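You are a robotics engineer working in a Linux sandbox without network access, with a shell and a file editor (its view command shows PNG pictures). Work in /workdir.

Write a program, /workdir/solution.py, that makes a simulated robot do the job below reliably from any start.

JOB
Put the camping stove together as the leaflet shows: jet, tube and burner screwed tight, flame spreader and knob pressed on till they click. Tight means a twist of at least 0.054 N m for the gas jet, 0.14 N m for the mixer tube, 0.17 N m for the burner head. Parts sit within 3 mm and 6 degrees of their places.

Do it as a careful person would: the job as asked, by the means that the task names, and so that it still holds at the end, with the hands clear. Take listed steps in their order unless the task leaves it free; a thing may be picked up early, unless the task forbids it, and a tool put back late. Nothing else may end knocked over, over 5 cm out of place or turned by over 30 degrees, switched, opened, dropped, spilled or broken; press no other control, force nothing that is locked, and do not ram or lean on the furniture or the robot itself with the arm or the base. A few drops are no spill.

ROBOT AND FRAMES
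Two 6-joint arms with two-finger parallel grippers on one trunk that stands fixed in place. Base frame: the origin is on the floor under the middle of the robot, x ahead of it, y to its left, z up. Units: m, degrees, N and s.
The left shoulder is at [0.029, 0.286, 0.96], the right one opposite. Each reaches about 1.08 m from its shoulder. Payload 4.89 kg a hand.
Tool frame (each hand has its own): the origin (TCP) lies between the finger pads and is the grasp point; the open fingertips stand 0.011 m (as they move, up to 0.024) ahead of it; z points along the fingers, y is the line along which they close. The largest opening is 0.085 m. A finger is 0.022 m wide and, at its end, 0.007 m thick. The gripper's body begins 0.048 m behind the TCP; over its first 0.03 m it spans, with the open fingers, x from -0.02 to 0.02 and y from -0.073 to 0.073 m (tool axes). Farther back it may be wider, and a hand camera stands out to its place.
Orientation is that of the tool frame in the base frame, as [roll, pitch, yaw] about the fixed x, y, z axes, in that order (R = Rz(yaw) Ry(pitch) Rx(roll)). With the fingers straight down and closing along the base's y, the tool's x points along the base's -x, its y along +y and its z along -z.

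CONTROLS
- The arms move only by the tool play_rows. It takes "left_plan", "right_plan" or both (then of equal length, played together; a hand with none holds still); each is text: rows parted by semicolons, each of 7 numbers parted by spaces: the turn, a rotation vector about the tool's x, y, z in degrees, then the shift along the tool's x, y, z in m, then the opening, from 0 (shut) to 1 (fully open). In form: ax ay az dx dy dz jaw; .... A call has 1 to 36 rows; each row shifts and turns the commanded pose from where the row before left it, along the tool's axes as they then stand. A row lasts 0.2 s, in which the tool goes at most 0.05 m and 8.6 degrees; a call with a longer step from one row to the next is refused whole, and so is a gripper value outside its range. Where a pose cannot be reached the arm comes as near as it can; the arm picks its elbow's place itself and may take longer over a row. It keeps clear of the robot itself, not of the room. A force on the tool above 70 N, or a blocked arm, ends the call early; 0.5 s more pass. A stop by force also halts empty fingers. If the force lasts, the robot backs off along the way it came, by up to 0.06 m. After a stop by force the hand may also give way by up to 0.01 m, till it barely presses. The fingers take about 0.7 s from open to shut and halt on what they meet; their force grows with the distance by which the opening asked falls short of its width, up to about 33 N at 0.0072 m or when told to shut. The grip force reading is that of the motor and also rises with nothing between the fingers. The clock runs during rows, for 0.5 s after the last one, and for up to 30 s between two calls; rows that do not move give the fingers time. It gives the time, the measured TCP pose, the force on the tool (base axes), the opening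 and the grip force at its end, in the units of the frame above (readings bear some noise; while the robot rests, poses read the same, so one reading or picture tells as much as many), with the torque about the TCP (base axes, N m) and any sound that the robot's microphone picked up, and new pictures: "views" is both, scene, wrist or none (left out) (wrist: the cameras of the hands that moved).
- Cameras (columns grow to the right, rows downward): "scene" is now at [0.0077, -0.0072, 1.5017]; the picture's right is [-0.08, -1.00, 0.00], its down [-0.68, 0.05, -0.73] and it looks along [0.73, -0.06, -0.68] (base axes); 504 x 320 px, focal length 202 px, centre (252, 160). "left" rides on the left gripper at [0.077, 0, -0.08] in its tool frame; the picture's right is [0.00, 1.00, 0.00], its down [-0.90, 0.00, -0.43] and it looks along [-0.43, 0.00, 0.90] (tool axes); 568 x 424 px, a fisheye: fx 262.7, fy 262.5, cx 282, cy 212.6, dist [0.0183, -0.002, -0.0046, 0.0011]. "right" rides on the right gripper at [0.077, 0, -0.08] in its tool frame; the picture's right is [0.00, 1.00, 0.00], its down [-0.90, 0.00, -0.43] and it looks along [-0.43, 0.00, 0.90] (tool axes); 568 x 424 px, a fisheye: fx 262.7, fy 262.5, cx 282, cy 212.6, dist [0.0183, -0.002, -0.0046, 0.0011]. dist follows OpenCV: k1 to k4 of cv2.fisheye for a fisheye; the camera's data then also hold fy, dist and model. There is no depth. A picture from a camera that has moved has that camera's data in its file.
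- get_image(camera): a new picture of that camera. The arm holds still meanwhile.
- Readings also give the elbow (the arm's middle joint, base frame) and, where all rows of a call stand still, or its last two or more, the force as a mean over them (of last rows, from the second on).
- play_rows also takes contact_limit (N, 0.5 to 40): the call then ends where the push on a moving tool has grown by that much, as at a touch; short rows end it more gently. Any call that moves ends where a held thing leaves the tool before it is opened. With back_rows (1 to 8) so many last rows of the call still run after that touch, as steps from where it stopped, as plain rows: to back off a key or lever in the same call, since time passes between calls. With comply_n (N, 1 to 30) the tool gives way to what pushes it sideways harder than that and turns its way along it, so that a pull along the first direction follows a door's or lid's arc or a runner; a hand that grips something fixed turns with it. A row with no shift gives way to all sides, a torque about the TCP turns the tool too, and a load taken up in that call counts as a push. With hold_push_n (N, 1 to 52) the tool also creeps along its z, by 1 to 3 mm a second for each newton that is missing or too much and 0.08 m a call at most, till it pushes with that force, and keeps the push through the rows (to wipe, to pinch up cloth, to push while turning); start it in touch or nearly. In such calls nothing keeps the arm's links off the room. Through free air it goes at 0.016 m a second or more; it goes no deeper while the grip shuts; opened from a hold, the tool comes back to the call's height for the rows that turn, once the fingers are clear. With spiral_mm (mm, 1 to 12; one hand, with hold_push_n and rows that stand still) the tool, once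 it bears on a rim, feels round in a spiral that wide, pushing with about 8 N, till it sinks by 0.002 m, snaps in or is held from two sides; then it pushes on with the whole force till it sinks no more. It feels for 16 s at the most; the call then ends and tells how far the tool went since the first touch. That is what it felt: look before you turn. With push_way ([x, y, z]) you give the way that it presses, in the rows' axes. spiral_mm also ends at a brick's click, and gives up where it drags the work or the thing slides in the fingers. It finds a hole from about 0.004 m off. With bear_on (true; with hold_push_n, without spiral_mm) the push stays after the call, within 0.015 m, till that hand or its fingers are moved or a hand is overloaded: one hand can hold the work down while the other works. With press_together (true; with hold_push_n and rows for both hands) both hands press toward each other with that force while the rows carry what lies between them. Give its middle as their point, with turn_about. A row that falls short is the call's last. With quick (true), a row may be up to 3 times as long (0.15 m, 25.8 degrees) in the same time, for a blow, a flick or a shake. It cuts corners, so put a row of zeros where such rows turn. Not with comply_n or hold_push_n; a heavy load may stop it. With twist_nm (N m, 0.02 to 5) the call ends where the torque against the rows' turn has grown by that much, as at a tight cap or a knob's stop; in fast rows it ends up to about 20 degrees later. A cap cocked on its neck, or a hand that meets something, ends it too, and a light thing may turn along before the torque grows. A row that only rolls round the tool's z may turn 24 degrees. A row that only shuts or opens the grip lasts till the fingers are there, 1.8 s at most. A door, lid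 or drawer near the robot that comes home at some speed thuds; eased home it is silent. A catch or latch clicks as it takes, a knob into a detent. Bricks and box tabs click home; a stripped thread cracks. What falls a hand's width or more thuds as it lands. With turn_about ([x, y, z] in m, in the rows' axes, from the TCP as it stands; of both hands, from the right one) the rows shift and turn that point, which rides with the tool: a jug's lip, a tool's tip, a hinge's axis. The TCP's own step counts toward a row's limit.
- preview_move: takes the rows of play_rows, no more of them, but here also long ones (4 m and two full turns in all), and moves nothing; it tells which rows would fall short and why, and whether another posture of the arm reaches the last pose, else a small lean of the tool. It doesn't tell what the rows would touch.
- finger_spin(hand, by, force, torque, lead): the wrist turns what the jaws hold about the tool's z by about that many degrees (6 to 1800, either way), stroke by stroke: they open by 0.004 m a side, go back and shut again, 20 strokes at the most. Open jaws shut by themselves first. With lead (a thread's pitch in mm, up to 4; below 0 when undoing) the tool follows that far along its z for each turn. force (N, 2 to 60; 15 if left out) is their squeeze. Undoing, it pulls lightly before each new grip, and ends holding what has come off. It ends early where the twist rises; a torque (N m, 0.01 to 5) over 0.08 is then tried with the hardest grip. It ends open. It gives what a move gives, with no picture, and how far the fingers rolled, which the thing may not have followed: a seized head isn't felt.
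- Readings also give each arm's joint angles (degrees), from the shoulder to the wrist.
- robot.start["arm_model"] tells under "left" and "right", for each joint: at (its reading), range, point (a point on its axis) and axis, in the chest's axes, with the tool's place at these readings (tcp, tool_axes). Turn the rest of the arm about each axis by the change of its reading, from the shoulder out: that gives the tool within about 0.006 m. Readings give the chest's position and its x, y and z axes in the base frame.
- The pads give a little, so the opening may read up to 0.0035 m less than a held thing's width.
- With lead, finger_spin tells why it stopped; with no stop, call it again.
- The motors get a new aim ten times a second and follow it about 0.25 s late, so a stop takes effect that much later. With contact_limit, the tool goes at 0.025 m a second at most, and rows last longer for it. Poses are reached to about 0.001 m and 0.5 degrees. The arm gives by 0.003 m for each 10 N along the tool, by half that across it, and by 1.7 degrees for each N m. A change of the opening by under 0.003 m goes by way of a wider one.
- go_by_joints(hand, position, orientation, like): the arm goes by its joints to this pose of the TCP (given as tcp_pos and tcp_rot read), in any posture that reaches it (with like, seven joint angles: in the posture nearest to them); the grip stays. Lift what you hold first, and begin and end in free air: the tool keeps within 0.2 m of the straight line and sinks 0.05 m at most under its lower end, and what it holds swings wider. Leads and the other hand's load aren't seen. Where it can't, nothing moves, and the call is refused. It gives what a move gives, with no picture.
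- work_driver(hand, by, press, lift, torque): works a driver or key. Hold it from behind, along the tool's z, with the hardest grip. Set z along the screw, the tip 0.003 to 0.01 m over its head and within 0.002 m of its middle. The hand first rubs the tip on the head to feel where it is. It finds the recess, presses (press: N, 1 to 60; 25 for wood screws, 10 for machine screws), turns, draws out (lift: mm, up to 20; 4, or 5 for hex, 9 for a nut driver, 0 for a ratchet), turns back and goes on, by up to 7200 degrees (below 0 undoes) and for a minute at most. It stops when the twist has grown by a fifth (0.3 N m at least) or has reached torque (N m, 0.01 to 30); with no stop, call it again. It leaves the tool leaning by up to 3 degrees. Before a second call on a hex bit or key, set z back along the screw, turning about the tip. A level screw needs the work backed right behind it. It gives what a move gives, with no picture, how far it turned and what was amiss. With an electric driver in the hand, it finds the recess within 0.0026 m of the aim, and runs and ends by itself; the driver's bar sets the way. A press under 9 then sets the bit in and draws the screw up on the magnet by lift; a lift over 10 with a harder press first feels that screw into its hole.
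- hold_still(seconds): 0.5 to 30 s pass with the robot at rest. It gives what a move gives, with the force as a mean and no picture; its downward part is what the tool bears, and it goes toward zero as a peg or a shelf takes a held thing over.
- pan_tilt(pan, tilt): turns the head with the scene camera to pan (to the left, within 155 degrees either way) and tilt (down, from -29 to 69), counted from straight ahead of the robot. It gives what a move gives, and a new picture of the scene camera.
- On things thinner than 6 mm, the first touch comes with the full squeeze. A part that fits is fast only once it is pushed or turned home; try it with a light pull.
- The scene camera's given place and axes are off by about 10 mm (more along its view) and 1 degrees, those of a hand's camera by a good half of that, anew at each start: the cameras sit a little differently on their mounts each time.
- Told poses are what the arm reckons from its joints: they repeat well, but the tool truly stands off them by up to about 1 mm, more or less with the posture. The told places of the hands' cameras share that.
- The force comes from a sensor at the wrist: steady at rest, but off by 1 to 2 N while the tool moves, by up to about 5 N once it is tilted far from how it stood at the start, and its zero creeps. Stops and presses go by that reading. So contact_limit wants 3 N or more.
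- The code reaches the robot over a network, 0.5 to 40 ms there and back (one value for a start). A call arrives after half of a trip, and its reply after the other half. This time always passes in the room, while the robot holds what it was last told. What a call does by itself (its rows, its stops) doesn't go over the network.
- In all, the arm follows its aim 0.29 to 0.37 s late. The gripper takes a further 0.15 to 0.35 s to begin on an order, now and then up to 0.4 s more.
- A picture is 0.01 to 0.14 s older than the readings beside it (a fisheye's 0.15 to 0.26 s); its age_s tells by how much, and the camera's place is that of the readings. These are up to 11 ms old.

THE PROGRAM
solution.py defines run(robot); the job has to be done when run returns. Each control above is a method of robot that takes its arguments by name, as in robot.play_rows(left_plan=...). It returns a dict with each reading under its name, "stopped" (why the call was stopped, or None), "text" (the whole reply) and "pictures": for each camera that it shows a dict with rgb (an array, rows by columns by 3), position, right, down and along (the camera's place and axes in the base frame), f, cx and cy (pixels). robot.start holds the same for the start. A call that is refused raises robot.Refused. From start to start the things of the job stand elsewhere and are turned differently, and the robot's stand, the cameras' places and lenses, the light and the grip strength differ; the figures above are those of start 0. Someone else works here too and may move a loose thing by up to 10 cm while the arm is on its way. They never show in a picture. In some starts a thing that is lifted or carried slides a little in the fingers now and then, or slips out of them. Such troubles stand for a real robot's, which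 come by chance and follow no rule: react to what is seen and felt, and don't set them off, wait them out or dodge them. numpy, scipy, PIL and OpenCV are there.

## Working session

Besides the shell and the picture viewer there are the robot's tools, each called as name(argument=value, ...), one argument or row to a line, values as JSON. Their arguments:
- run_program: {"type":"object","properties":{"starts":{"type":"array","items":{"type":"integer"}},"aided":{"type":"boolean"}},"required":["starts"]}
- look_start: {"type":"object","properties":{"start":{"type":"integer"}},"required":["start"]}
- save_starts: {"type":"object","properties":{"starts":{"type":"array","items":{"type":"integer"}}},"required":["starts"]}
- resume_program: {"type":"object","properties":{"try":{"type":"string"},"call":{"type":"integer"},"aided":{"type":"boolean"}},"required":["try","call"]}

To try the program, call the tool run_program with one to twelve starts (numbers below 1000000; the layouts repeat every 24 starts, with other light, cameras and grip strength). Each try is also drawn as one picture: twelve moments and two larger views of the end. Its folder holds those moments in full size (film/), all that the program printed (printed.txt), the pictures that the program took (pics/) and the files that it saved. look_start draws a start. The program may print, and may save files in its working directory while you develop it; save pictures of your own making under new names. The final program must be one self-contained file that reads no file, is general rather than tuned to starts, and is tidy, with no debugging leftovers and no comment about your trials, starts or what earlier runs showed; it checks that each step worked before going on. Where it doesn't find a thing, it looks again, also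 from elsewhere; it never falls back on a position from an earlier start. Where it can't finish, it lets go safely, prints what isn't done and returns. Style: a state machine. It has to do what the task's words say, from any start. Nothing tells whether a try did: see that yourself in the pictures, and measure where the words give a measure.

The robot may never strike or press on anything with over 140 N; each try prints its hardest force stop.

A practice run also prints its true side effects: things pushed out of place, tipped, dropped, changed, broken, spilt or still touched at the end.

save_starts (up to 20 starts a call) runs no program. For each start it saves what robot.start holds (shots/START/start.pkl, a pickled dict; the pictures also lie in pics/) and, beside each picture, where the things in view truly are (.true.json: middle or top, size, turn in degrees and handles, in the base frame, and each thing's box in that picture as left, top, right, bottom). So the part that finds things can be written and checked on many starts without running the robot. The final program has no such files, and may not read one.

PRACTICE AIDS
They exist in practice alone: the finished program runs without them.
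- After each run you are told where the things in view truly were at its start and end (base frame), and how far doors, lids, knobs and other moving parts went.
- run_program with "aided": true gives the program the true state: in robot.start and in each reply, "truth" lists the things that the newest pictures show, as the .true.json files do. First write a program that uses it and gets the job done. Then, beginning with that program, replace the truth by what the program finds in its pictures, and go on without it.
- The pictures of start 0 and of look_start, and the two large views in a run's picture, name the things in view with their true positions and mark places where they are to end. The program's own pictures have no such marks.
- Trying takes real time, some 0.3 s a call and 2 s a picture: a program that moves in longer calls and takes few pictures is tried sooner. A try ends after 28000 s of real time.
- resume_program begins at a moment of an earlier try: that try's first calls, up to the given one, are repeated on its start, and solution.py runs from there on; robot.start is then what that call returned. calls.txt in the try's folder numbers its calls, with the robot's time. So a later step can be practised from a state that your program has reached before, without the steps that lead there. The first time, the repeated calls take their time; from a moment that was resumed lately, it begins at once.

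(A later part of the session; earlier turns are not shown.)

View /tmp/a.png

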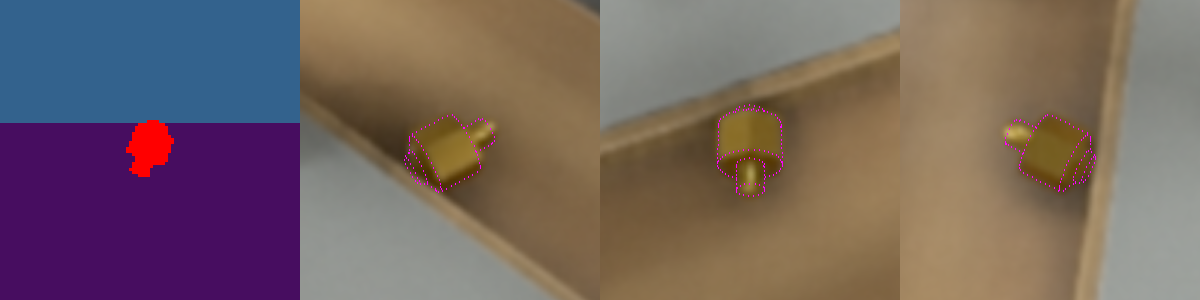

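```bash
cd /workdir/dev; cat plan.py
```

```text
# ---------------------------------------------------------------- planning

HOVER = 0.035
STEEPEST = 66
FAIR_COST = 10


@cache
def hand_points(*openings):
    """Points on the fingertips, on the fingers and on the rest of the hand, over these openings (mm)."""
    ends, fingers = [], []
    for opening in openings:
        skin = np.vstack([piece.skin(3 * MM) for piece in gripper_pieces(opening)[:2]])
        near_end = skin[:, 2] > finger_reach(opening * MM) - MM
        ends.append(skin[near_end])
        fingers.append(skin[~near_end][::2])
    rest = [piece.skin(10 * MM) for piece in (WRIST, *gripper_pieces(max(openings))[2:])]
    return np.vstack(ends), np.vstack(fingers), np.vstack(rest)


class Terrain:
    """The heights of all that stands on the table, widened by various margins."""

    CORNER, SIZE = np.array([0.4, -0.7]), np.array([1000, 1400])

    def __init__(self, board, things, mishaps):
        self.board, self.mishaps = board, mishaps
        heights = np.full(self.SIZE, board.p[2] - BOARD_THICKNESS, np.float32)
        outline = board.world(lifted(np.array(box(-1, 1, -1, 1)) * BOARD_HALF, 0))
        cv2.fillConvexPoly(heights, np.column_stack(self.cells(outline)[::-1]), board.p[2])
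        for thing in things:
            points = thing.skin(3 * MM if thing.shape is LEAFLET else MM)
            np.maximum.at(heights, self.cells(points), points[:, 2])
        self.bare = cv2.morphologyEx(heights, cv2.MORPH_CLOSE, disc(2)) + 0.0004
        self.snug = cv2.dilate(self.bare, disc(1)) + 0.0004
        self.close = cv2.dilate(self.snug, disc(1)) + 0.0004
        self.ample = cv2.dilate(self.close, disc(6)) + 0.003
        self.wide = np.kron(cv2.dilate(self.ample[::10, ::10], disc(6)), np.ones((10, 10), np.float32))

    def cells(self, points):
        cells = np.clip(np.int32((points[..., :2] - self.CORNER) / MM + 0.5), 0, self.SIZE - 1)
        return cells[..., 0], cells[..., 1]

    def over(self, heights, at, points):
        """How high the lowest of some points of the tool is over the heights, for one pose or many."""
        points = points @ np.swapaxes(at.R, -1, -2) + at.p[..., None, :]
        return np.min(points[..., 2] - heights[self.cells(points)], axis=-1, initial=np.inf)

    def is_open(self, points):
        """Whether there is just the bare board round all of some points."""
        return np.all(np.abs(self.ample[self.cells(points)] - self.board.p[2] - 0.004) < MM, axis=-1)

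    def over_wrist(self, arm, at):
        joints = arm.wrist_joints(at)
        return np.min(joints[..., 2] - self.wide[self.cells(joints)], axis=0) - 0.07

    def within(self, arm, at):
        """Whether the forearm stays over the table or within the robot's breadth: there may be a wall beside them."""
        return arm.sign * arm.wrist_joints(at)[2, ..., 1] < max(arm.sign * self.board.p[1] + 0.55, 0.5)

    def headroom(self, arm, at, opening, load=None):
        """How far the arm's end, with its load, could sink before it comes near anything."""
        points = [*hand_points(round(opening / MM)), *([load.skin(4 * MM)] if load else [])]
        return np.minimum(self.over(self.ample, at, np.vstack(points)), self.over_wrist(arm, at))


def side_grasps(part):
    """Ways to take a part with its axis between the pads, after their costs."""
    tip, (low, high) = finger_reach(part.width), part.band
    line = along(low * UP, high * UP, 0.5 * MM)
    skin = part.skin(2 * MM)
    wider = skin[np.abs(skin[:, 1]) > part.width / 2 + 0.6 * MM]
    shifts = np.array(list(product((0, -3, 3, -6, 6, -9, 9, -11.5, 11.5), (-6, -4.5, -3, -2, -1, 0, 1, 2, 4, 6)))) * MM
    for lean in (*range(-170, -60, 10), *range(-60, 61, 4), *range(70, 181, 10)):
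        R = spin(lean, 'y') @ np.diag([-1, 1, -1])
        for aside, deeper in shifts:
            at = pose((low + high) / 2 * UP - R @ (aside, 0, tip - (high - low) / 2 - deeper), R)
            on_line, on_wider = at.local(line), at.local(wider)
            within = np.minimum(0.011 - np.abs(on_line[:, 0]), tip - on_line[:, 2])
            held = np.mean(ramp(within, 0, 0.0002 + 0.002 * abs(R[2, 0])))
            blocked = np.any((np.abs(on_wider[:, 0]) < 0.012) & (on_wider[:, 2] < tip + MM))
            if held * (high - low) > 0.003 and not blocked:
                cost = 3 * (1 - held) + abs(aside) / 0.008 + abs(deeper) / 0.015 + min(abs(lean), 60) / 40
                for turn in (0,) if part.round else (0, 180):
                    yield cost, at.moved(turn=turn * UP, about=0)


def edge_grasps(part):
    """Ways to pinch the leg of a fallen support edge to edge with the corners of the pads, after their costs."""
    heights = np.linspace(*part.band, 6)
    for face, side, lean, height, depth in product((1, -1), (1, -1), range(-30, 56, 5), heights, (0, 2, 4)):
        y, z = np.array([side, 0, 0]), spin(face * lean, 'x') @ (0, -face, 0)
        R = np.column_stack([np.cross(y, z), y, z])
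        corner = (-0.011 * np.sign(face * R[1, 0]), 0, finger_reach(part.width))
        cost = 1 - depth / 4 + abs(lean) / 40 + abs(height - 0.055) / 0.05
        yield cost, pose((-2 * MM, -face * depth * MM, height) - R @ corner, R)


def end_grasps(part):
    """Ways to take a lying part with a pad on each end, after their costs."""
    for side, aside, depth in product((90, -90), (0, -4, 4, -8, 8), (2, 4)):
        R, middle = spin(side, 'x'), (aside * MM, 0, finger_reach(part.width) - depth * MM)
        yield abs(aside) / 8 - depth / 4, pose(part.middle - R @ middle, R)


@cache
def grasps(part):
    """The costs of the ways to take a part, and the tool's poses for them in the part's frame."""
    costs, poses = zip(*{'sides': side_grasps, 'edges': edge_grasps, 'ends': end_grasps}[part.by](part))
    return np.array(costs), pose([at.p for at in poses], np.array([at.R for at in poses]))


def approach(at):
    """The way up between the pads."""
    return unit(UP - at.R[..., 1] * at.R[..., 2:, 1])


def hover(at, share=1):
    return pose(at.p + share * HOVER * approach(at), at.R)


def poses_round(thing, grasp):
    """The tool's poses for grasps, all round a thing."""
    turns = thing.R @ spin(np.arange(0, 360, 10 if thing.shape.round else 360))
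    return pose(thing.p + np.einsum('tij,...j->...ti', turns, grasp.p), turns @ grasp.R[..., None, :, :])


def strain(arm, poses, terrain):
    """What poses cost an arm; infinite where it can't take them."""
    costs = np.full(poses.p.shape[:-1], np.inf)
    steep = angle_between(poses.axis, -UP) < STEEPEST
    at = poses[steep]
    slack, roll = np.minimum(arm.slack(at) - 0.004, arm.slack(hover(at))), np.abs(arm.roll(at))
    other_hand = arm.home.p[:2] * (1, -1)
    apart = np.minimum(*(np.linalg.norm(p[:, :2] - other_hand, axis=1) for p in (at.p, arm.wrist(at.p, at.axis)[0])))
    tilt = angle_between(at.axis, -UP)
    cost = tilt / 60 + (tilt / 50) ** 4 + np.abs(at.R[:, 2, 1]) * 2 + roll / 1000 + 0.3 * ramp(slack, 0.03, 0.005)
    for mishap in terrain.mishaps:
        alike = np.einsum('nij,ij->n', at.R, mishap.R) > 2.7
        cost += 3 * alike * (np.linalg.norm(at.p - mishap.p, axis=1) < 0.06)
    clear = (apart > 0.3) & (terrain.over_wrist(arm, at) > 0) & terrain.within(arm, at)
    costs[steep] = np.where(clear & (slack > 0.005) & (roll < arm.MOST_ROLL), cost, np.inf)
    return costs


def crowding(width, poses, strains, terrain):
    """Adds to the strains of poses what the surroundings cost; also gives how wide the fingers may open at each."""
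    def clear(chosen, room, tight, wide):
        ends, fingers, rest = hand_points(round(width / MM), round((width + 2 * room) / MM))
        for heights, points in ((tight, ends), (wide, rest), (tight, fingers)):
            for share in (0, 0.4):
                if len(chosen):
                    chosen = chosen[terrain.over(heights, hover(poses[chosen], share), points) > 0]
        return chosen

    costs, openings = np.full(len(strains), np.inf), np.zeros(len(strains))
    possible = clear(np.flatnonzero(np.isfinite(strains)), 0.002, terrain.bare, terrain.bare)
    costs[possible], openings[possible] = strains[possible] + 5, width + 0.004
    for room, penalty, tight, wide in ((0.006, 0, terrain.close, terrain.ample),
                                       (0.003, 0.5, terrain.close, terrain.ample),
                                       (0.003, 2, terrain.snug, terrain.close)):
        free = clear(possible, room, tight, wide)
        costs[free], openings[free] = strains[free] + penalty, width + 2 * room
        possible = np.setdiff1d(possible, free)
    return costs, openings


@dataclass
class Stop:
    """Where a thing is at one end of a move, the tool's pose there, and how wide the fingers may open."""

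    thing: Thing
    at: Thing
    opening: float

    def shifted(self, before, now):
        """The stop as it is now, when it goes with something that was taken to be elsewhere before."""
        return Stop(now.carry(before.see(self.thing)), now.carry(before.see(self.at)), self.opening)


@dataclass
class Move:
    """A way to take a thing to a goal; `socket` is the step whose place on the stove the goal is, if any."""

    cost: float
    arm: Arm
    pick: Stop
    put: Stop
    socket: Step = None
    dragged: bool = False


def plan_move(thing, goals, arms, terrain, favourite=None):
    """The best move of a thing to one of the goals, or None."""
    part, best = thing.shape, None
    costs, grasp = grasps(part)
    picks = poses_round(thing, grasp)
    for arm in arms:
        pick_strains = strain(arm, picks, terrain)
        for goal in goals:
            puts = poses_round(goal, grasp)
            put_strains = strain(arm, puts, terrain)
            fixed = costs + 0.3 * (arm is not favourite)
            bounds = fixed + pick_strains.min(axis=1) + put_strains.min(axis=1)
            for k in np.argsort(bounds):
                if bounds[k] >= (best.cost - 0.05 if best else np.inf):
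                    break
                pick_costs, pick_openings = crowding(part.width, picks[k], pick_strains[k], terrain)
                if np.isinf(pick_costs.min()):
                    continue
                put_costs, put_openings = crowding(part.width, puts[k], put_strains[k], terrain)
                totals = fixed[k] + pick_costs[:, None] + put_costs
                i, j = np.unravel_index(totals.argmin(), totals.shape)
                if totals[i, j] < (best.cost if best else np.inf):
                    pick, put = Stop(thing, picks[k, i], pick_openings[i]), Stop(goal, puts[k, j], put_openings[j])
                    best = Move(totals[i, j], arm, pick, put)
    return best


def free_spots(part, terrain, near, arms):
    """Places on the board with room for a part and the fingers; those close by and easy for both arms come first."""
    board = terrain.board
    spots = board.world(lifted(np.mgrid[-0.1:0.101:0.02, -0.22:0.221:0.02].reshape(2, -1).T, 0))
    rings = np.vstack([(part.span + 0.012) * share * heading(np.arange(0, 360, 15)) for share in (0.25, 0.5, 0.75, 1)])
    spots = spots[terrain.is_open(spots[:, None] + rings)]
    reach = np.min([arm.slack(arm.posed(spots + 0.06 * UP, -UP, 0)) for arm in arms], axis=0)
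    neighbours = terrain.wide[terrain.cells(spots)] - board.p[2]
    cost = 4 * np.maximum(0.02 - reach, 0) + np.linalg.norm(spots - near, axis=1) + 2 * neighbours
    chosen = []
    for spot in spots[np.argsort(cost)]:
        if all(np.linalg.norm(spot - other) > 0.07 for other in chosen):
            chosen.append(spot)
    return chosen[:4]


def plan_by_way_of(thing, stands, goals, arms, terrain, favourite):
    """The first of two moves that take a thing to a stand and on to a goal, at the cost of the harder one; or None."""
    options = []
    for stand in stands:
        second = plan_move(stand, goals, arms, terrain)
        first = second and plan_move(thing, [stand], arms, terrain, favourite)
        if first:
            options.append((-first.cost - second.cost, replace(first, cost=max(first.cost, second.cost))))
    return best_of(options)[1]


def plan_set_down(thing, goal, arms, terrain, favourite, most):
    """A move that stands a round part on the board, or lays it there, and costs less than `most` with what follows."""
    part = thing.shape
    for spot in free_spots(part, terrain, thing.p, arms):
        upright, lying = resting(part, spot), [resting(part, spot, part.lying, way) for way in range(0, 360, 60)]
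        options = [plan_by_way_of(thing, [upright], [goal], arms, terrain, favourite)]
        if not options[0] or options[0].cost > FAIR_COST:
            options.append(plan_by_way_of(thing, lying, [goal if part is JET else upright], arms, terrain, favourite))
        move = min(filter(None, options), key=lambda option: option.cost, default=None)
        if move and move.cost < most - 1:
            return move
    return None


def plan_clearing(thing, arms, terrain, favourite):
    """A move that brings a round part into the open, the same way up as it is now, or None."""
    part, tilt = thing.shape, angle_between(thing.axis, UP)
    rest = min((0, part.lying, 180), key=lambda rest: abs(rest - tilt))
    for shape in (part, part.endwise) if rest == part.lying else (part,):
        ways = range(0, 360, 60) if rest == part.lying else (0,)
        stands = [resting(shape, spot, rest, way) for spot in free_spots(part, terrain, thing.p, arms) for way in ways]
        if move := plan_move(Thing(shape, thing.p, thing.R), stands, arms, terrain, favourite):
            return move
    return None


def plan_drag(thing, arms, terrain):
    """A move that draws a part a little way toward the open, with the shut fingertips on its top; or None."""
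    skin, board = thing.skin(MM), terrain.board
    top = skin[skin[:, 2] > skin[:, 2].max() - MM]
    top = top[np.linalg.norm(top - top.mean(axis=0), axis=1).argmin()]
    around = np.vstack([(thing.shape.span + out * MM) * heading(np.arange(0, 360, 15)) for out in (4, 10, 16, 22)])
    ways = []
    for shift in 0.022 * heading(np.arange(0, 360, 15)):
        end = thing.middle + shift
        level = ground(board, end) == ground(board, thing.middle) and board.local(end)[0] > -BOARD_HALF[0] - 0.025
        if level and terrain.over(terrain.bare, pose(np.outer((0.3, 0.6, 1), shift), np.eye(3)), skin).min() > -2 * MM:
            ways.append((np.mean(terrain.bare[terrain.cells(end + around)] < ground(board, end) + 3 * MM), shift))
    leans = [np.eye(3)] + [spin(way) @ spin(lean, 'y') for lean in (12, 24, 36) for way in range(0, 360, 30)]
    tips = [(x * MM, y * MM, finger_reach(0)) for x, y in product((0, -7, 7), (0, -4, 4))]
    turns = [lean @ spin(roll) @ np.diag([-1, 1, -1]) for lean in leans for roll in range(0, 360, 20)]
    starts = pose([top - R @ tip for tip in tips for R in turns], np.array(turns * len(tips)))
    for _, shift in sorted(ways, key=lambda way: -way[0])[:4]:
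        ends, options = pose(starts.p + shift, starts.R), []
        for arm in arms:
            costs = sum(crowding(0, poses, strain(arm, poses, terrain), terrain)[0] for poses in (starts, ends))
            k = np.argmin(costs + np.repeat(np.linalg.norm(np.array(tips)[:, :2], axis=1) / 0.008, len(turns)))
            stops = Stop(thing, starts[k], MM), Stop(thing.moved(shift), ends[k], MM)
            options.append(Move(costs[k], arm, *stops, dragged=True))
        if np.isfinite((move := min(options, key=lambda option: option.cost)).cost):
            return move
    return None


def plan_laying(thing, goals, arms, terrain, favourite):
    """A move that lays a fallen support where it can be taken to one of the goals, or None."""
    board = terrain.board
    spots = board.world(lifted(np.mgrid[-0.08:0.081:0.04, -0.2:0.201:0.04].reshape(2, -1).T, 0))
    places = [laid_flat(thing, spot, way) for spot in spots for way in range(0, 360, 30)]
    places = [place for place in places if terrain.is_open(place.skin(4 * MM))]
    return plan_by_way_of(thing, places[::len(places) // 40 + 1], goals, arms, terrain, favourite)


def plan_support(bench, step, arms, favourite):
    """The next move of a support: into its slot, or else to where the hand can take it another way."""
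    thing, goal, terrain = bench.loose[step], bench.stove.carry(step.place(step.loose)), bench.terrain(step)
    if move := plan_move(thing, [goal], arms, terrain, favourite):
        return replace(move, socket=step)
    stands = {bench.stove.carry(later.place(later.loose)): later for later in STEPS[STEPS.index(step) + 1:]}
    stands |= {holder.moved(turn=turn * UP): None for holder in bench.holders for turn in (0, 180)}
    others = [other for other in bench.loose.values() if other is not thing]
    free = [stand for stand in stands if all(np.linalg.norm(other.p - stand.p) > 0.01 for other in others)]
    if move := plan_by_way_of(thing, free, [goal], arms, terrain, favourite):
        return replace(move, socket=stands[move.put.thing], cost=move.cost + FAIR_COST)
    if thing.shape is FALLEN_SUPPORT:
        move = (plan_move(thing, free, arms, terrain, favourite)
                or plan_laying(thing, [goal, *free], arms, terrain, favourite))
    return move and replace(move, socket=stands.get(move.put.thing), cost=move.cost + 2 * FAIR_COST)


def choose_support(bench, step, arms, favourite):
    """Gives a step the support that is easiest to bring, or one that is already on the stove; gives its next move."""
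    options, loose = [], bench.loose
    for owner in loose:
        bench.loose = loose | {step: loose[owner], owner: loose[step]}
        if move := plan_support(bench, step, arms, favourite):
            on_stove = np.linalg.norm(loose[owner].p - bench.stove.p) < 0.07
            options.append((FAIR_COST * on_stove - move.cost, bench.loose, move))
    _, bench.loose, move = max(options, key=lambda option: option[0], default=(0, loose, None))
    return move


def plan_strokes(thing, arms, terrain, favourite):
    """For screwing in a standing part: the arm, where a stroke starts and how many degrees it lasts; or None."""
    best = np.inf, None
    costs, grasp = grasps(thing.shape)
    poses = poses_round(thing, grasp)
    for arm in arms:
        strains = strain(arm, poses, terrain)
        fixed = costs + 0.3 * (arm is not favourite)
        bounds = fixed + strains.min(axis=1) + 0.5
        for k in np.argsort(bounds):
            if bounds[k] >= best[0]:
                break
            (cost, openings), rolls = crowding(thing.shape.width, poses[k], strains[k], terrain), arm.roll(poses[k])
            for first in np.flatnonzero(np.isfinite(cost)):
                ahead = (first - np.arange(31)) % 36
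                count = np.argmin(np.append(np.isfinite(cost[ahead]) & (rolls[ahead] >= rolls[first]), False))
                stroke = (count - 1) // 6 * 60
                total = fixed[k] + cost[ahead[:count]].mean() + 120 / stroke if stroke else np.inf
                if total < best[0]:
                    best = total, (arm, Stop(thing, poses[k, first], openings[ahead[:count]].min()), stroke)
    return best[1]


def viewpoint(arm, point, terrain):
    """A pose from which the open hand can roll round with its camera on a point, or None."""
    for way in (bearing(point - arm.shoulder), 60 * arm.sign):
        options = []
        for lean in range(0, 50, 6):
            z = spin(way) @ spin(-lean, 'y') @ -UP
            for back in np.arange(0.07, 0.22, 0.015):
                at = arm.posed(point - back * z, z, np.arange(-120, 121, 20))
                reached = arm.slack(at).min() > 0.012 and terrain.within(arm, at).all()
                if reached and terrain.headroom(arm, at, FULL_OPENING).min() > 0.012:
                    options.append((-back - 0.0015 * lean, at[6]))
                    break
        if options:
            return best_of(options)[1]
    return None


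def other_side(arm, at, load, terrain):
    """A pose for a second look: the wrist rolled far round, and raised as its load needs."""
    side = arm.posed(at.p, at.axis, arm.roll(at) - np.copysign(140, arm.roll(at)))
    side = side.moved(max(0.008 - terrain.headroom(arm, side, load.shape.width, load), 0) * UP)
    return side if arm.slack(side) > 0.003 else at


def route(arm, goal, terrain, opening, load=None, step=0.035):
    """Poses that lead to a goal, passing low over what is in the way and leaning the tool where the arm is short."""
    line = [arm.aim, *arm.line(arm.aim, goal, 0.012)]
    p, z, rolls = map(np.array, zip(*[(at.p, at.axis, arm.roll(at)) for at in line]))
    gone = np.cumsum([0, *(np.linalg.norm(np.diff(p[:, :2], axis=0), axis=1) + np.abs(np.diff(rolls)) * 0.001)])
    for _ in range(4):
        lack = np.maximum(0.014 - terrain.headroom(arm, arm.posed(p, z, rolls), opening, load), 0)
        slope = 0.7 * np.maximum(np.abs(gone - gone[:, None]) - 0.025, 0)
        p[:, 2] = np.maximum(p[:, 2], np.max(np.where(lack > 0, p[:, 2] + lack, 0) - slope, axis=1))
        for _ in range(3):
            short = np.maximum(0.004 - arm.slack(arm.posed(p, z, rolls)), 0)
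            z = unit(z + (short / arm.WRIST_TO_TCP)[:, None] * heading(bearing(p - arm.shoulder)))
    corners = [arm.posed(*corner) for corner in zip(p, z, rolls)]
    poses = arm.line(arm.aim, corners[0], 0.02)
    for corner, after in zip(corners[1:], [*corners[2:], None]):
        if not after or not within_a_row(poses[-1], after, step):
            poses += arm.line(poses[-1], corner, step)
    return poses + poses[-1:] + arm.line(poses[-1], goal, 0.02)
```

```bash
cd /workdir/dev; cat job.py; cat g16.py; cat g8.py
```

```text
# ---------------------------------------------------------------- the job

STATIONS = ((0.80, 0.27), (0.80, 0.09)), ((0.68, 0.33), (0.68, 0.12)), ((0.87, 0.36), (0.84, 0.16))
STATION_HEIGHT = 0.945
PECKS = [np.zeros(3)] + [radius * MM * heading(way) for radius, count in ((0.9, 4), (1.7, 8), (2.6, 8))
                         for way in (0, 180, 90, 270, 45, 225, 135, 315)[:count]]
MOST_SETBACKS, MOST_MOVES = 7, 12
TWIST_NOISE = 0.012


class Job:
    """The state machine: each state is a method that returns the next one."""

    def __init__(self, robot):
        self.arms = [Arm(robot, 'left'), Arm(robot, 'right')]
        self.arm = self.arms[0]     # the arm at work
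        self.bench = None
        self.move = None            # the move under way
        self.held = None            # the part in the hand, in the tool's frame
        self.touched = False        # whether the part of this step has been in the hand
        self.turned = 0             # how many degrees it has been screwed in
        self.strains = 0            # how often the twist on it was over what is asked
        self.tight = False
        self.setbacks = self.moves = self.sweeps = 0

    def run(self):
        state = self.begin
        while state:
            try:
                state = state()
            except Exception as trouble:    # whatever went wrong, the hand has to get clear
                print(f'{state.__name__}: {trouble}')
                self.setbacks += 1
                if state == self.finish:
                    break
                state = self.finish if self.setbacks > MOST_SETBACKS + 1 else self.recover
        undone = [step.part.name for step in STEPS if not self.bench or step not in self.bench.done]
        print('Not done: ' + ', '.join(undone) if undone else 'The stove is put together.')

    @property
    def step(self):
        return STEPS[len(self.bench.done)]

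    @property
    def fast(self):
        """Whether this step's part is screwed tight or has clicked."""
        return self.tight or self.step.clicks and any(arm.clicked for arm in self.arms)

    # ---- states

    def begin(self):
        for arm in self.arms:
            arm.move(arm.home)
        return self.survey

    def survey(self):
        """Looks over the whole table for the stove and the loose parts."""
        views = []
        for arm in self.arms:
            self.take_turn(arm)
            for (x, y), way in zip(STATIONS[self.sweeps % len(STATIONS)], (1, -1)):
                self.go(arm.posed(np.array([x, y * arm.sign - 0.03, STATION_HEIGHT]), -UP, -120 * way), FULL_OPENING)
                views += arm.look_round((-120 * way, 0, 120 * way))
        self.sweeps += 1
        self.bench = self.bench or first_sight(views, self.arms)
        self.bench.find_stove(views)
        close = self.look_at(self.place().middle) if self.touched else []
        if self.step.part.round:
            self.bench.find_parts(views + close, self.step if self.touched else None)
        else:
            self.bench.find_supports(views + close)
        if close and self.is_seated(close):
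            self.bench.loose[self.step] = self.place()
        return self.choose

    def choose(self):
        """Takes up the next step and picks the arm that looks at its part."""
        if len(self.bench.done) == len(STEPS):
            return self.finish
        if self.step not in self.bench.loose:
            raise Trouble(f'the {self.step.part.name} is not to be seen')
        if self.bench.is_placed(self.step):
            return self.check
        self.move = self.plan(self.arms, roughly=True)
        place = self.bench.loose[self.step].p
        nearer = min(self.arms, key=lambda arm: np.linalg.norm(arm.shoulder - place))
        self.take_turn(self.move.arm if self.move else nearer)
        return self.inspect

    def inspect(self):
        """Looks closely at the part and plans its move."""
        self.moves += 1
        if self.moves > MOST_MOVES:
            raise Trouble(f'no headway with the {self.step.part.name}')
        if not self.bench.refit(self.step, self.look_at(self.bench.loose[self.step].middle), self.setbacks):
            raise Trouble(f'the {self.step.part.name} is no longer where it was')
        if self.bench.is_placed(self.step):
            return self.check
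        self.move = self.plan(self.arms)
        if not self.move:
            raise Trouble(f'no way to take the {self.step.part.name}')
        if self.move.arm is not self.arm and self.moves > 1:
            self.move = self.plan([self.arm]) or self.move
        if self.move.arm is not self.arm:
            self.take_turn(self.move.arm)
            return self.inspect
        return self.drag if self.move.dragged else self.pick

    def drag(self):
        """Draws a part out of a corner, with the shut fingers resting on it."""
        start, end, arm = self.move.pick, self.move.put, self.arm
        self.go(hover(start.at), start.opening)
        self.touched = True
        arm.feel(hover(start.at, -0.1), force=4)
        arm.move(arm.aim.moved(end.at.p - start.at.p), step=0.003, **arm.pushing(3))
        arm.move(hover(arm.aim), step=0.012)
        self.bench.loose[self.step] = end.thing
        return self.survey

    def pick(self):
        """Takes the part and lifts it."""
        pick, arm = self.move.pick, self.arm
        self.go(hover(pick.at), pick.opening, rest=3)
        if not self.bench.still_there(pick.thing, arm.look()) and self.moves < MOST_MOVES / 2:
            return self.inspect
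        self.forget_fastening()
        self.touched = True
        self.take(pick)
        drift = arm.pose().see(pick.at)
        self.held = pick.at.see(pick.thing).moved(drift.p * (1, 0, 1), turn_of(drift.R) * (0, 1, 0), np.zeros(3))
        arm.move(hover(arm.aim), step=0.008)
        self.check_grip(pick.thing.shape)
        return self.insert if self.move.socket else self.set_down

    def set_down(self):
        """Leaves the part where it can be taken anew."""
        self.put(self.move.put)
        self.bench.loose[self.step] = self.move.put.thing
        return self.choose

    def insert(self):
        """Sets the part on its place on the stove, trying round about where it doesn't go on at once."""
        socket, bench, before = self.move.socket, self.bench, self.bench.stove
        put = self.peck(socket, lambda: self.move.put.shifted(before, bench.stove))
        self.let_go(put, (socket.rim - socket.loose) * MM)
        bench.loose[self.step] = put.thing
        return self.check if socket is self.step else self.choose

    def check(self):
        """Looks whether the part is on its place, and sees to it that it is fast."""
        step = self.step
        if not self.is_seated(self.look_at(self.place().middle)):
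            raise Trouble(f'the {step.part.name} is not on its place')
        if not self.fast and (step.twist or step.clicks):
            return self.screw if step.twist else self.press
        self.bench.mark_done(step)
        self.forget_fastening()
        self.touched, self.setbacks, self.moves = False, 0, 0
        return self.choose

    def screw(self):
        """Runs the part down its thread stroke by stroke, and tightens it."""
        step, bench = self.step, self.bench
        strokes = plan_strokes(bench.stove.carry(step.place(step.seat)), self.arms, bench.terrain(step), self.arm)
        if not strokes:
            raise Trouble(f'no way to turn the {step.part.name}')
        arm, start, stroke = strokes
        start = self.take_over(arm, start)
        centre, left_over = start.thing.p, (step.loose - step.seat) * MM
        self.go(hover(start.at), start.opening)
        self.strains, idle_twists = 0, []
        while not self.tight:
            if self.turned > THREAD_TURN + 720 * (1 + self.setbacks):
                raise Trouble(f'the {step.part.name} does not get tight')
            at = start.at.moved(left_over * max(1 - self.turned / THREAD_TURN, 0) * UP)
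            idle_twists.append(arm.twist(centre))
            self.take(Stop(start.thing, at, start.opening))
            bears = self.stroke(centre, stroke, np.median(idle_twists))
            self.turned += arm.roll(arm.aim) - arm.roll(at)
            if bears and self.turned < THREAD_TURN / 3:
                raise Trouble(f'the {step.part.name} binds before it is home')
            self.tight = bears
            if not self.tight:
                arm.release(start.opening, 1.5 * MM)
                arm.swing(arm.roll(at) - arm.roll(arm.aim), centre)
        self.let_go(start, 0, pressed=3 * MM)
        return self.check

    def press(self):
        """Takes hold of the part again and pushes it home."""
        step, bench = self.step, self.bench
        thing = bench.stove.carry(step.place(step.loose))
        move = plan_move(thing, [thing], self.arms, bench.terrain(step), self.arm)
        if not move:
            raise Trouble(f'no way to press the {step.part.name}')
        stop = self.take_over(move.arm, move.pick)
        self.go(hover(stop.at), stop.opening)
        self.take(stop)
        for push in (8, 16, 28):
            self.arm.follow([], rest=6, **self.arm.pushing(push))
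            if self.fast:
                break
        self.let_go(stop, 0, pressed=push * 0.3 * MM)
        if not self.fast:
            raise Trouble(f'the {step.part.name} does not click')
        return self.check

    def recover(self):
        """Gets the hand empty and clear, then starts afresh from what is to be seen."""
        arm = self.arm
        arm.aim = arm.pose()
        holding, width = self.held, float(arm.read('width'))
        if self.bench:
            self.bench.mishaps.append(arm.aim)
        if holding and arm.holds(holding.shape) and self.setbacks <= MOST_SETBACKS:
            arm.move(hover(arm.aim, 0.5), step=0.008)
            self.put(self.move.pick)
        elif self.bench:
            self.let_go(Stop(None, arm.aim, min(width + 0.008, FULL_OPENING)), 0.02)
        return self.finish if self.setbacks >= MOST_SETBACKS else self.survey

    def finish(self):
        self.go(self.arm.home, FULL_OPENING)

    # ---- what the states are made of

    def forget_fastening(self):
        self.turned, self.tight = 0, False
        for arm in self.arms:
            arm.clicked = False

    def take_turn(self, arm):
        """Sends the other arm out of the way."""
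        if arm is not self.arm:
            self.go(self.arm.home, FULL_OPENING)
            self.arm = arm

    def take_over(self, arm, stop):
        """Gives an arm the work at a stop on the stove; gives that stop as the arm's own camera sees it."""
        before = self.bench.stove
        if arm is not self.arm:
            self.take_turn(arm)
            self.bench.refit_stove(self.look_at(stop.thing.middle))
        return stop.shifted(before, self.bench.stove)

    def go(self, goal, opening=None, rest=1):
        """Takes the tool to a pose, over all that is in the way."""
        arm = self.arm
        if not self.bench:
            arm.opening = opening
            arm.move(goal, rest=rest)
        elif self.held:
            arm.follow(route(arm, goal, self.bench.terrain(self.step), self.held.shape.width, self.held, 0.022), rest)
            self.check_grip(self.held.shape)
        else:
            poses = route(arm, goal, self.bench.terrain(), max(opening, arm.opening))
            arm.follow(poses, rest, opening=opening)

    def look_at(self, point):
        """Pictures of a place from three sides."""
        arm = self.arm
        rolls = np.array([-120, 0, 120]) * (1 if arm.roll(arm.aim) < 0 else -1)
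        at = viewpoint(arm, point, self.bench.terrain())
        if not at:
            raise Trouble('no way to look there')
        self.go(arm.posed(at.p, at.axis, rolls[0]), FULL_OPENING)
        return arm.look_round(rolls)

    def place(self):
        """Where this step's part should be by now, once it is on the stove."""
        step = self.step
        return self.bench.stove.carry(step.place(step.seat if self.fast else (step.seat + step.loose) / 2))

    def is_seated(self, views):
        self.bench.refit_stove(views)
        return self.bench.is_seated(self.step, self.place(), views, self.setbacks)

    def plan(self, arms, roughly=False):
        """The next move of this step's part: onto the stove, or else to where it can be taken better."""
        bench, step = self.bench, self.step
        if step.part is SUPPORT:
            return (choose_support if roughly else plan_support)(bench, step, arms, self.arm)
        thing, goal, terrain = bench.loose[step], bench.stove.carry(step.place(step.loose)), bench.terrain(step)
        move = plan_move(thing, [goal], arms, terrain, self.arm)
        if move:
            move.socket = step
        if roughly or move and move.cost < FAIR_COST:
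            return move
        move = plan_set_down(thing, goal, arms, terrain, self.arm, move.cost if move else np.inf) or move
        return move or plan_clearing(thing, arms, terrain, self.arm) or plan_drag(thing, arms, terrain)

    def take(self, stop):
        """Lowers the open fingers round a part and shuts them."""
        arm, part = self.arm, stop.thing.shape
        if np.linalg.norm(arm.aim.p - stop.at.p) > HOVER / 2:
            arm.settle(hover(stop.at, 0.8))
            arm.feel(arm.aim.moved(stop.at.p - hover(stop.at, 0.8).p), force=7)
        else:
            arm.settle(stop.at)
        if np.linalg.norm(arm.pose().p - stop.at.p) > 2.5 * MM:
            raise Trouble(f'something is in the way at the {part.name}')
        if part is FALLEN_SUPPORT:
            arm.feel(hover(stop.at, -0.1), force=4)
        arm.grip(max(part.width - part.squeeze, 0))
        self.check_grip(part)

    def check_grip(self, part):
        if not self.arm.holds(part):
            raise Trouble(f'the {part.name} is not in the hand')

    def holding_at(self, put, rise):
        """The tool's pose that has the held part a height over its goal."""
        part = put.at.carry(self.held)
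        turn = np.degrees(np.cross(part.axis, put.thing.axis))
        return put.at.moved(put.thing.p - part.p + rise * UP, turn, part.p)

    def height_over(self, put):
        return self.arm.pose().carry(self.held).p[2] - put.thing.p[2]

    def lower(self, put, rise, offset=0, aimed=np.inf):
        """Lowers the held part onto its goal, and on while it gives but is higher than aimed; gives the push on it."""
        arm = self.arm
        arm.settle(self.holding_at(put, rise).moved(offset), self.held.p)
        idle, height = arm.read('wrist_force'), np.inf
        for force in (5, 8, 8, 8):
            arm.feel(arm.aim.moved(-(self.height_over(put) + 4 * MM) * UP), force)
            self.check_grip(self.held.shape)
            before, height = height, self.height_over(put)
            if height < aimed or height > before - 1.5 * MM:
                break
        return arm.read('wrist_force') - idle

    def put(self, stop):
        """Sets the held part down on the table, or a support in its holder."""
        self.go(self.holding_at(stop, HOVER))
        if stop.thing.shape is SUPPORT:
            self.peck(STEPS[-1], lambda: stop)
        else:
            self.lower(stop, 0.02)
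            if self.height_over(stop) > 0.012:
                raise Trouble(f'something is under the {self.held.shape.name}')
        self.let_go(stop, 0)

    def line_up(self, put, rise):
        """Brings the held part a height over its goal, and looks how it sits in the hand and where the stove is."""
        arm, bench = self.arm, self.bench
        over, views = self.holding_at(put, rise), []
        for at in (other_side(arm, over, self.held, bench.terrain(self.step)), over):
            self.go(at, rest=3)
            views.append(arm.look())
        if self.held.shape is not SUPPORT:
            self.held = in_hand(self.held, views)
        for view in views:
            view.mask(view.hand.carry(self.held))
        if np.linalg.norm((put.thing.p - bench.stove.p)[:2]) < 0.09:
            bench.refit_stove(views)

    def show(self):
        """Has the other hand look how a support sits between the pads; their own camera has it edge on."""
        arm, other = self.arms[::self.arm.sign]
        spot, down = self.bench.board.p + (-0.09, -0.1 * arm.sign, 0.13), np.diag([-1, 1, -1])
        self.go(pose(spot + (0, 0.029 * arm.sign, 0.034), spin(-40 * arm.sign, 'x') @ down))
        other.move(pose(spot + (0, -0.073 * arm.sign, 0.13), spin(90 * arm.sign) @ down), rest=3)
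        view = other.look()
        other.move(other.home)
        view.ride_on(arm.pose(), SUPPORT.width)
        self.held = in_hand(self.held, [view])

    def peck(self, socket, aim):
        """Lowers the held part into the place that `aim` gives.

        Where it sticks, it is tried again the way it was pushed, or else round about.
        """
        rise, depth = (socket.rim - socket.loose + 3) * MM, (socket.stuck - socket.loose) * MM
        offsets, pushed = list(PECKS), False
        for count in range(len(PECKS) + 8):
            if count % 5 == 0:
                if self.held.shape is SUPPORT and (count or self.setbacks):
                    self.show()
                self.line_up(aim(), rise + 9 * MM)
                put, inside = aim(), depth - 3 * MM
                if socket.part in (JET, SUPPORT):
                    rim = self.feel_rim(put, rise + 9 * MM)
                    if rim < depth - 4 * MM:
                        raise Trouble(f'the {self.held.shape.name} sits askew in the hand')
                    rise, inside = max(rise, rim + 3 * MM), rim - depth / 2
            offset = offset + 0.6 * MM * unit(push * (1, 1, 0)) if pushed else offsets.pop(0)
            push = self.lower(put, rise, offset, inside)
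            if self.height_over(put) < inside:
                return put
            pushed = np.hypot(*push[:2]) > 1.2 and count % 5 < 4
            self.rise_to(put, rise)
            if not offsets:
                break
        raise Trouble(f'the {self.held.shape.name} does not go in')

    def feel_rim(self, put, rise):
        """The height at which the held part touches beside its hole, however it may have slid in the fingers."""
        heights = []
        for side in (5 * MM, -5 * MM):
            self.lower(put, rise, side * self.arm.aim.R[:, 1])
            heights.append(self.height_over(put))
            self.rise_to(put, max(rise, heights[-1] + 3 * MM))
        return max(heights)

    def rise_to(self, put, rise):
        self.arm.move(self.arm.aim.moved((rise - self.height_over(put)) * UP), step=0.01, rest=0)

    def let_go(self, stop, clear, pressed=MM):
        """Opens the fingers and draws them up, past a height over the place."""
        arm, held, self.held = self.arm, self.held, None
        arm.release(stop.opening, pressed)
        if held and held.shape is FALLEN_SUPPORT:
            arm.move(arm.aim.moved(-0.02 * arm.aim.axis), step=0.012, rest=0)
        arm.move(hover(arm.aim, max(1, clear / HOVER + 0.3)), step=0.012)

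    def stroke(self, centre, degrees, idle):
        """Turns the gripped part: fast till it bears, then bit by bit. Tells whether it is tight.

        That takes one twist well over what is asked or, as the pads may slip before, several that are a little over.
        """
        arm, asked = self.arm, self.step.twist
        end = arm.roll(arm.aim) + degrees
        while end - arm.roll(arm.aim) > 4:
            if not arm.swing(end - arm.roll(arm.aim), centre, twist_nm=min(asked, 0.08), **arm.pushing(4)):
                break
            for count in range(int((end - arm.roll(arm.aim)) / 3)):
                arm.swing(3, centre, rest=2, **arm.pushing(5 + 75 * asked))
                share = (arm.twist(centre) - idle - TWIST_NOISE) / asked
                self.strains += share > 1.15
                if share > 1.6 or self.strains > 3:
                    return True
                if count > 7 and share < 0.7:
                    break
        return False


def run(robot):
    Job(robot).run()
from g8 import *
R=records(30,21); G=[g for g in groups(R,'inspect') if g[0]['step']==2]; g=G[1]; b=bench_at(g[0]); V=[view(r) for r in g]; step=STEPS[2]
b.refit(step,V,0); t=b.loose[step]; T=b.terrain(step); print(t.middle,bearing(t.axis),b.board.p,bearing(b.board.R[:,0]))
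pickle.dump(({k:v for k,v in g[0].items() if k not in('pic','truth')},t.p,t.R),open('/tmp/j21.pkl','wb'))
i,k=T.cells(t.middle); H=T.bare[i-50:i+50,k-50:k+50]-b.board.p[2]+.012
m=cv2.applyColorMap(np.uint8(np.clip(H/.04,0,1)*255),cv2.COLORMAP_VIRIDIS)
a,c=T.cells(t.skin(MM)); m[a-i+50,c-k+50]=(0,0,255)
mosaic([cv2.resize(m[::-1,::-1],None,fx=3,fy=3,interpolation=cv2.INTER_NEAREST)]+[overlay(v,[t],t.middle,.06,300) for v in V],4)
from rec import *
# planner coverage for dropped parts: g8.py SEED COUNT
class Fake:
    def __init__(s,st): s.start=pickle.load(open(f'/workdir/shots/{st%24}/start.pkl','rb')); s.Refused=KeyError
BEN={}
def benches(run,s):
    if (run,s) not in BEN:
        R=records(run,s); B={}
        for r in R:
            if r['state']=='inspect' and r['step']<9 and r['step'] not in B: B[r['step']]={k:v for k,v in r.items() if k not in('pic','truth')}
        BEN[run,s]=B
    return BEN[run,s]
import os
if not os.path.exists('ben.pkl'):
    for d in glob.glob('/workdir/runs/02[1456]_start*'):
        a,b=os.path.basename(d).split('_start'); benches(int(a),int(b))
    pickle.dump(BEN,open('ben.pkl','wb'))
BEN=pickle.load(open('ben.pkl','rb'))
def case(seed):
    rng=np.random.default_rng(seed); key=sorted(BEN)[rng.integers(len(BEN))]; k=int(rng.integers(9)); b=bench_at(BEN[key][k]); step=STEPS[k]; part=step.part
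    for st in STEPS[-3:]: b.loose[st]=b.holders[STEPS[-3:].index(st)]
    T=b.terrain(step); a=b.loose[step].p
    tilt=rng.choice([0,180] if part in(DISH,WICK,GUARD) else [0,part.lying,180] if part is not JET else [90])
    if part in(WICK,COLLAR) and tilt==180: tilt=0
    if part is SPREADER and tilt!=180: tilt=40
    def at(p,way):
        t=resting(part,np.append(p[:2],ground(b.board,p)),tilt,way); P=t.skin(MM)
        lo=P[P[:,2]<P[:,2].min()+.002]
        return t if np.all(P[:,2]+.0006>T.bare[T.cells(P)]) and np.ptp(ground(b.board,lo))==0 and t.middle[0]>b.board.p[0]-.17 else None
    while 1:
        p=a+(b.stove.p-a)*rng.random()**.5+rng.normal(0,.04,3)*(1,1,0); way=rng.random()*360; t=at(p,way)
        if t: break
    if rng.random()<.6:
        d=heading(way+90*rng.choice([1,-1]) if 60<tilt<120 else rng.random()*360)
        for _ in range(60):
            u=at(p+d*MM,way)
            if not u: break
            p,t=p+d*MM,u
    b.loose[step]=t
    j=Job(Fake(key[1])); j.bench=b
    for arm in j.arms: arm.aim=arm.home
    return key,j,tilt
def chain(j):
    out=[]
    for _ in range(5):
        m=j.plan(j.arms)
        if not m: return out+[None]
        out.append(round(float(m.cost),1))
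        if m.socket: return out
        j.bench.loose[j.step]=Thing(j.step.part,m.put.thing.p,m.put.thing.R); out[-1]=(out[-1],'D' if m.dragged else m.put.thing.shape.by[0],round(float(angle_between(m.put.thing.axis,UP))))
    return out+[None]
if __name__=='__main__':
  for seed in eval(sys.argv[1]):
    key,j,tilt=case(seed); t=j.bench.loose[j.step]; t0=time.time(); c=chain(j)
    print(seed,key,j.step.part.name,'tilt',tilt,np.int32((t.middle-j.bench.stove.p)*1000),'x',int(t.middle[0]*1000),c,'%.0fs'%(time.time()-t0),flush=True)
```

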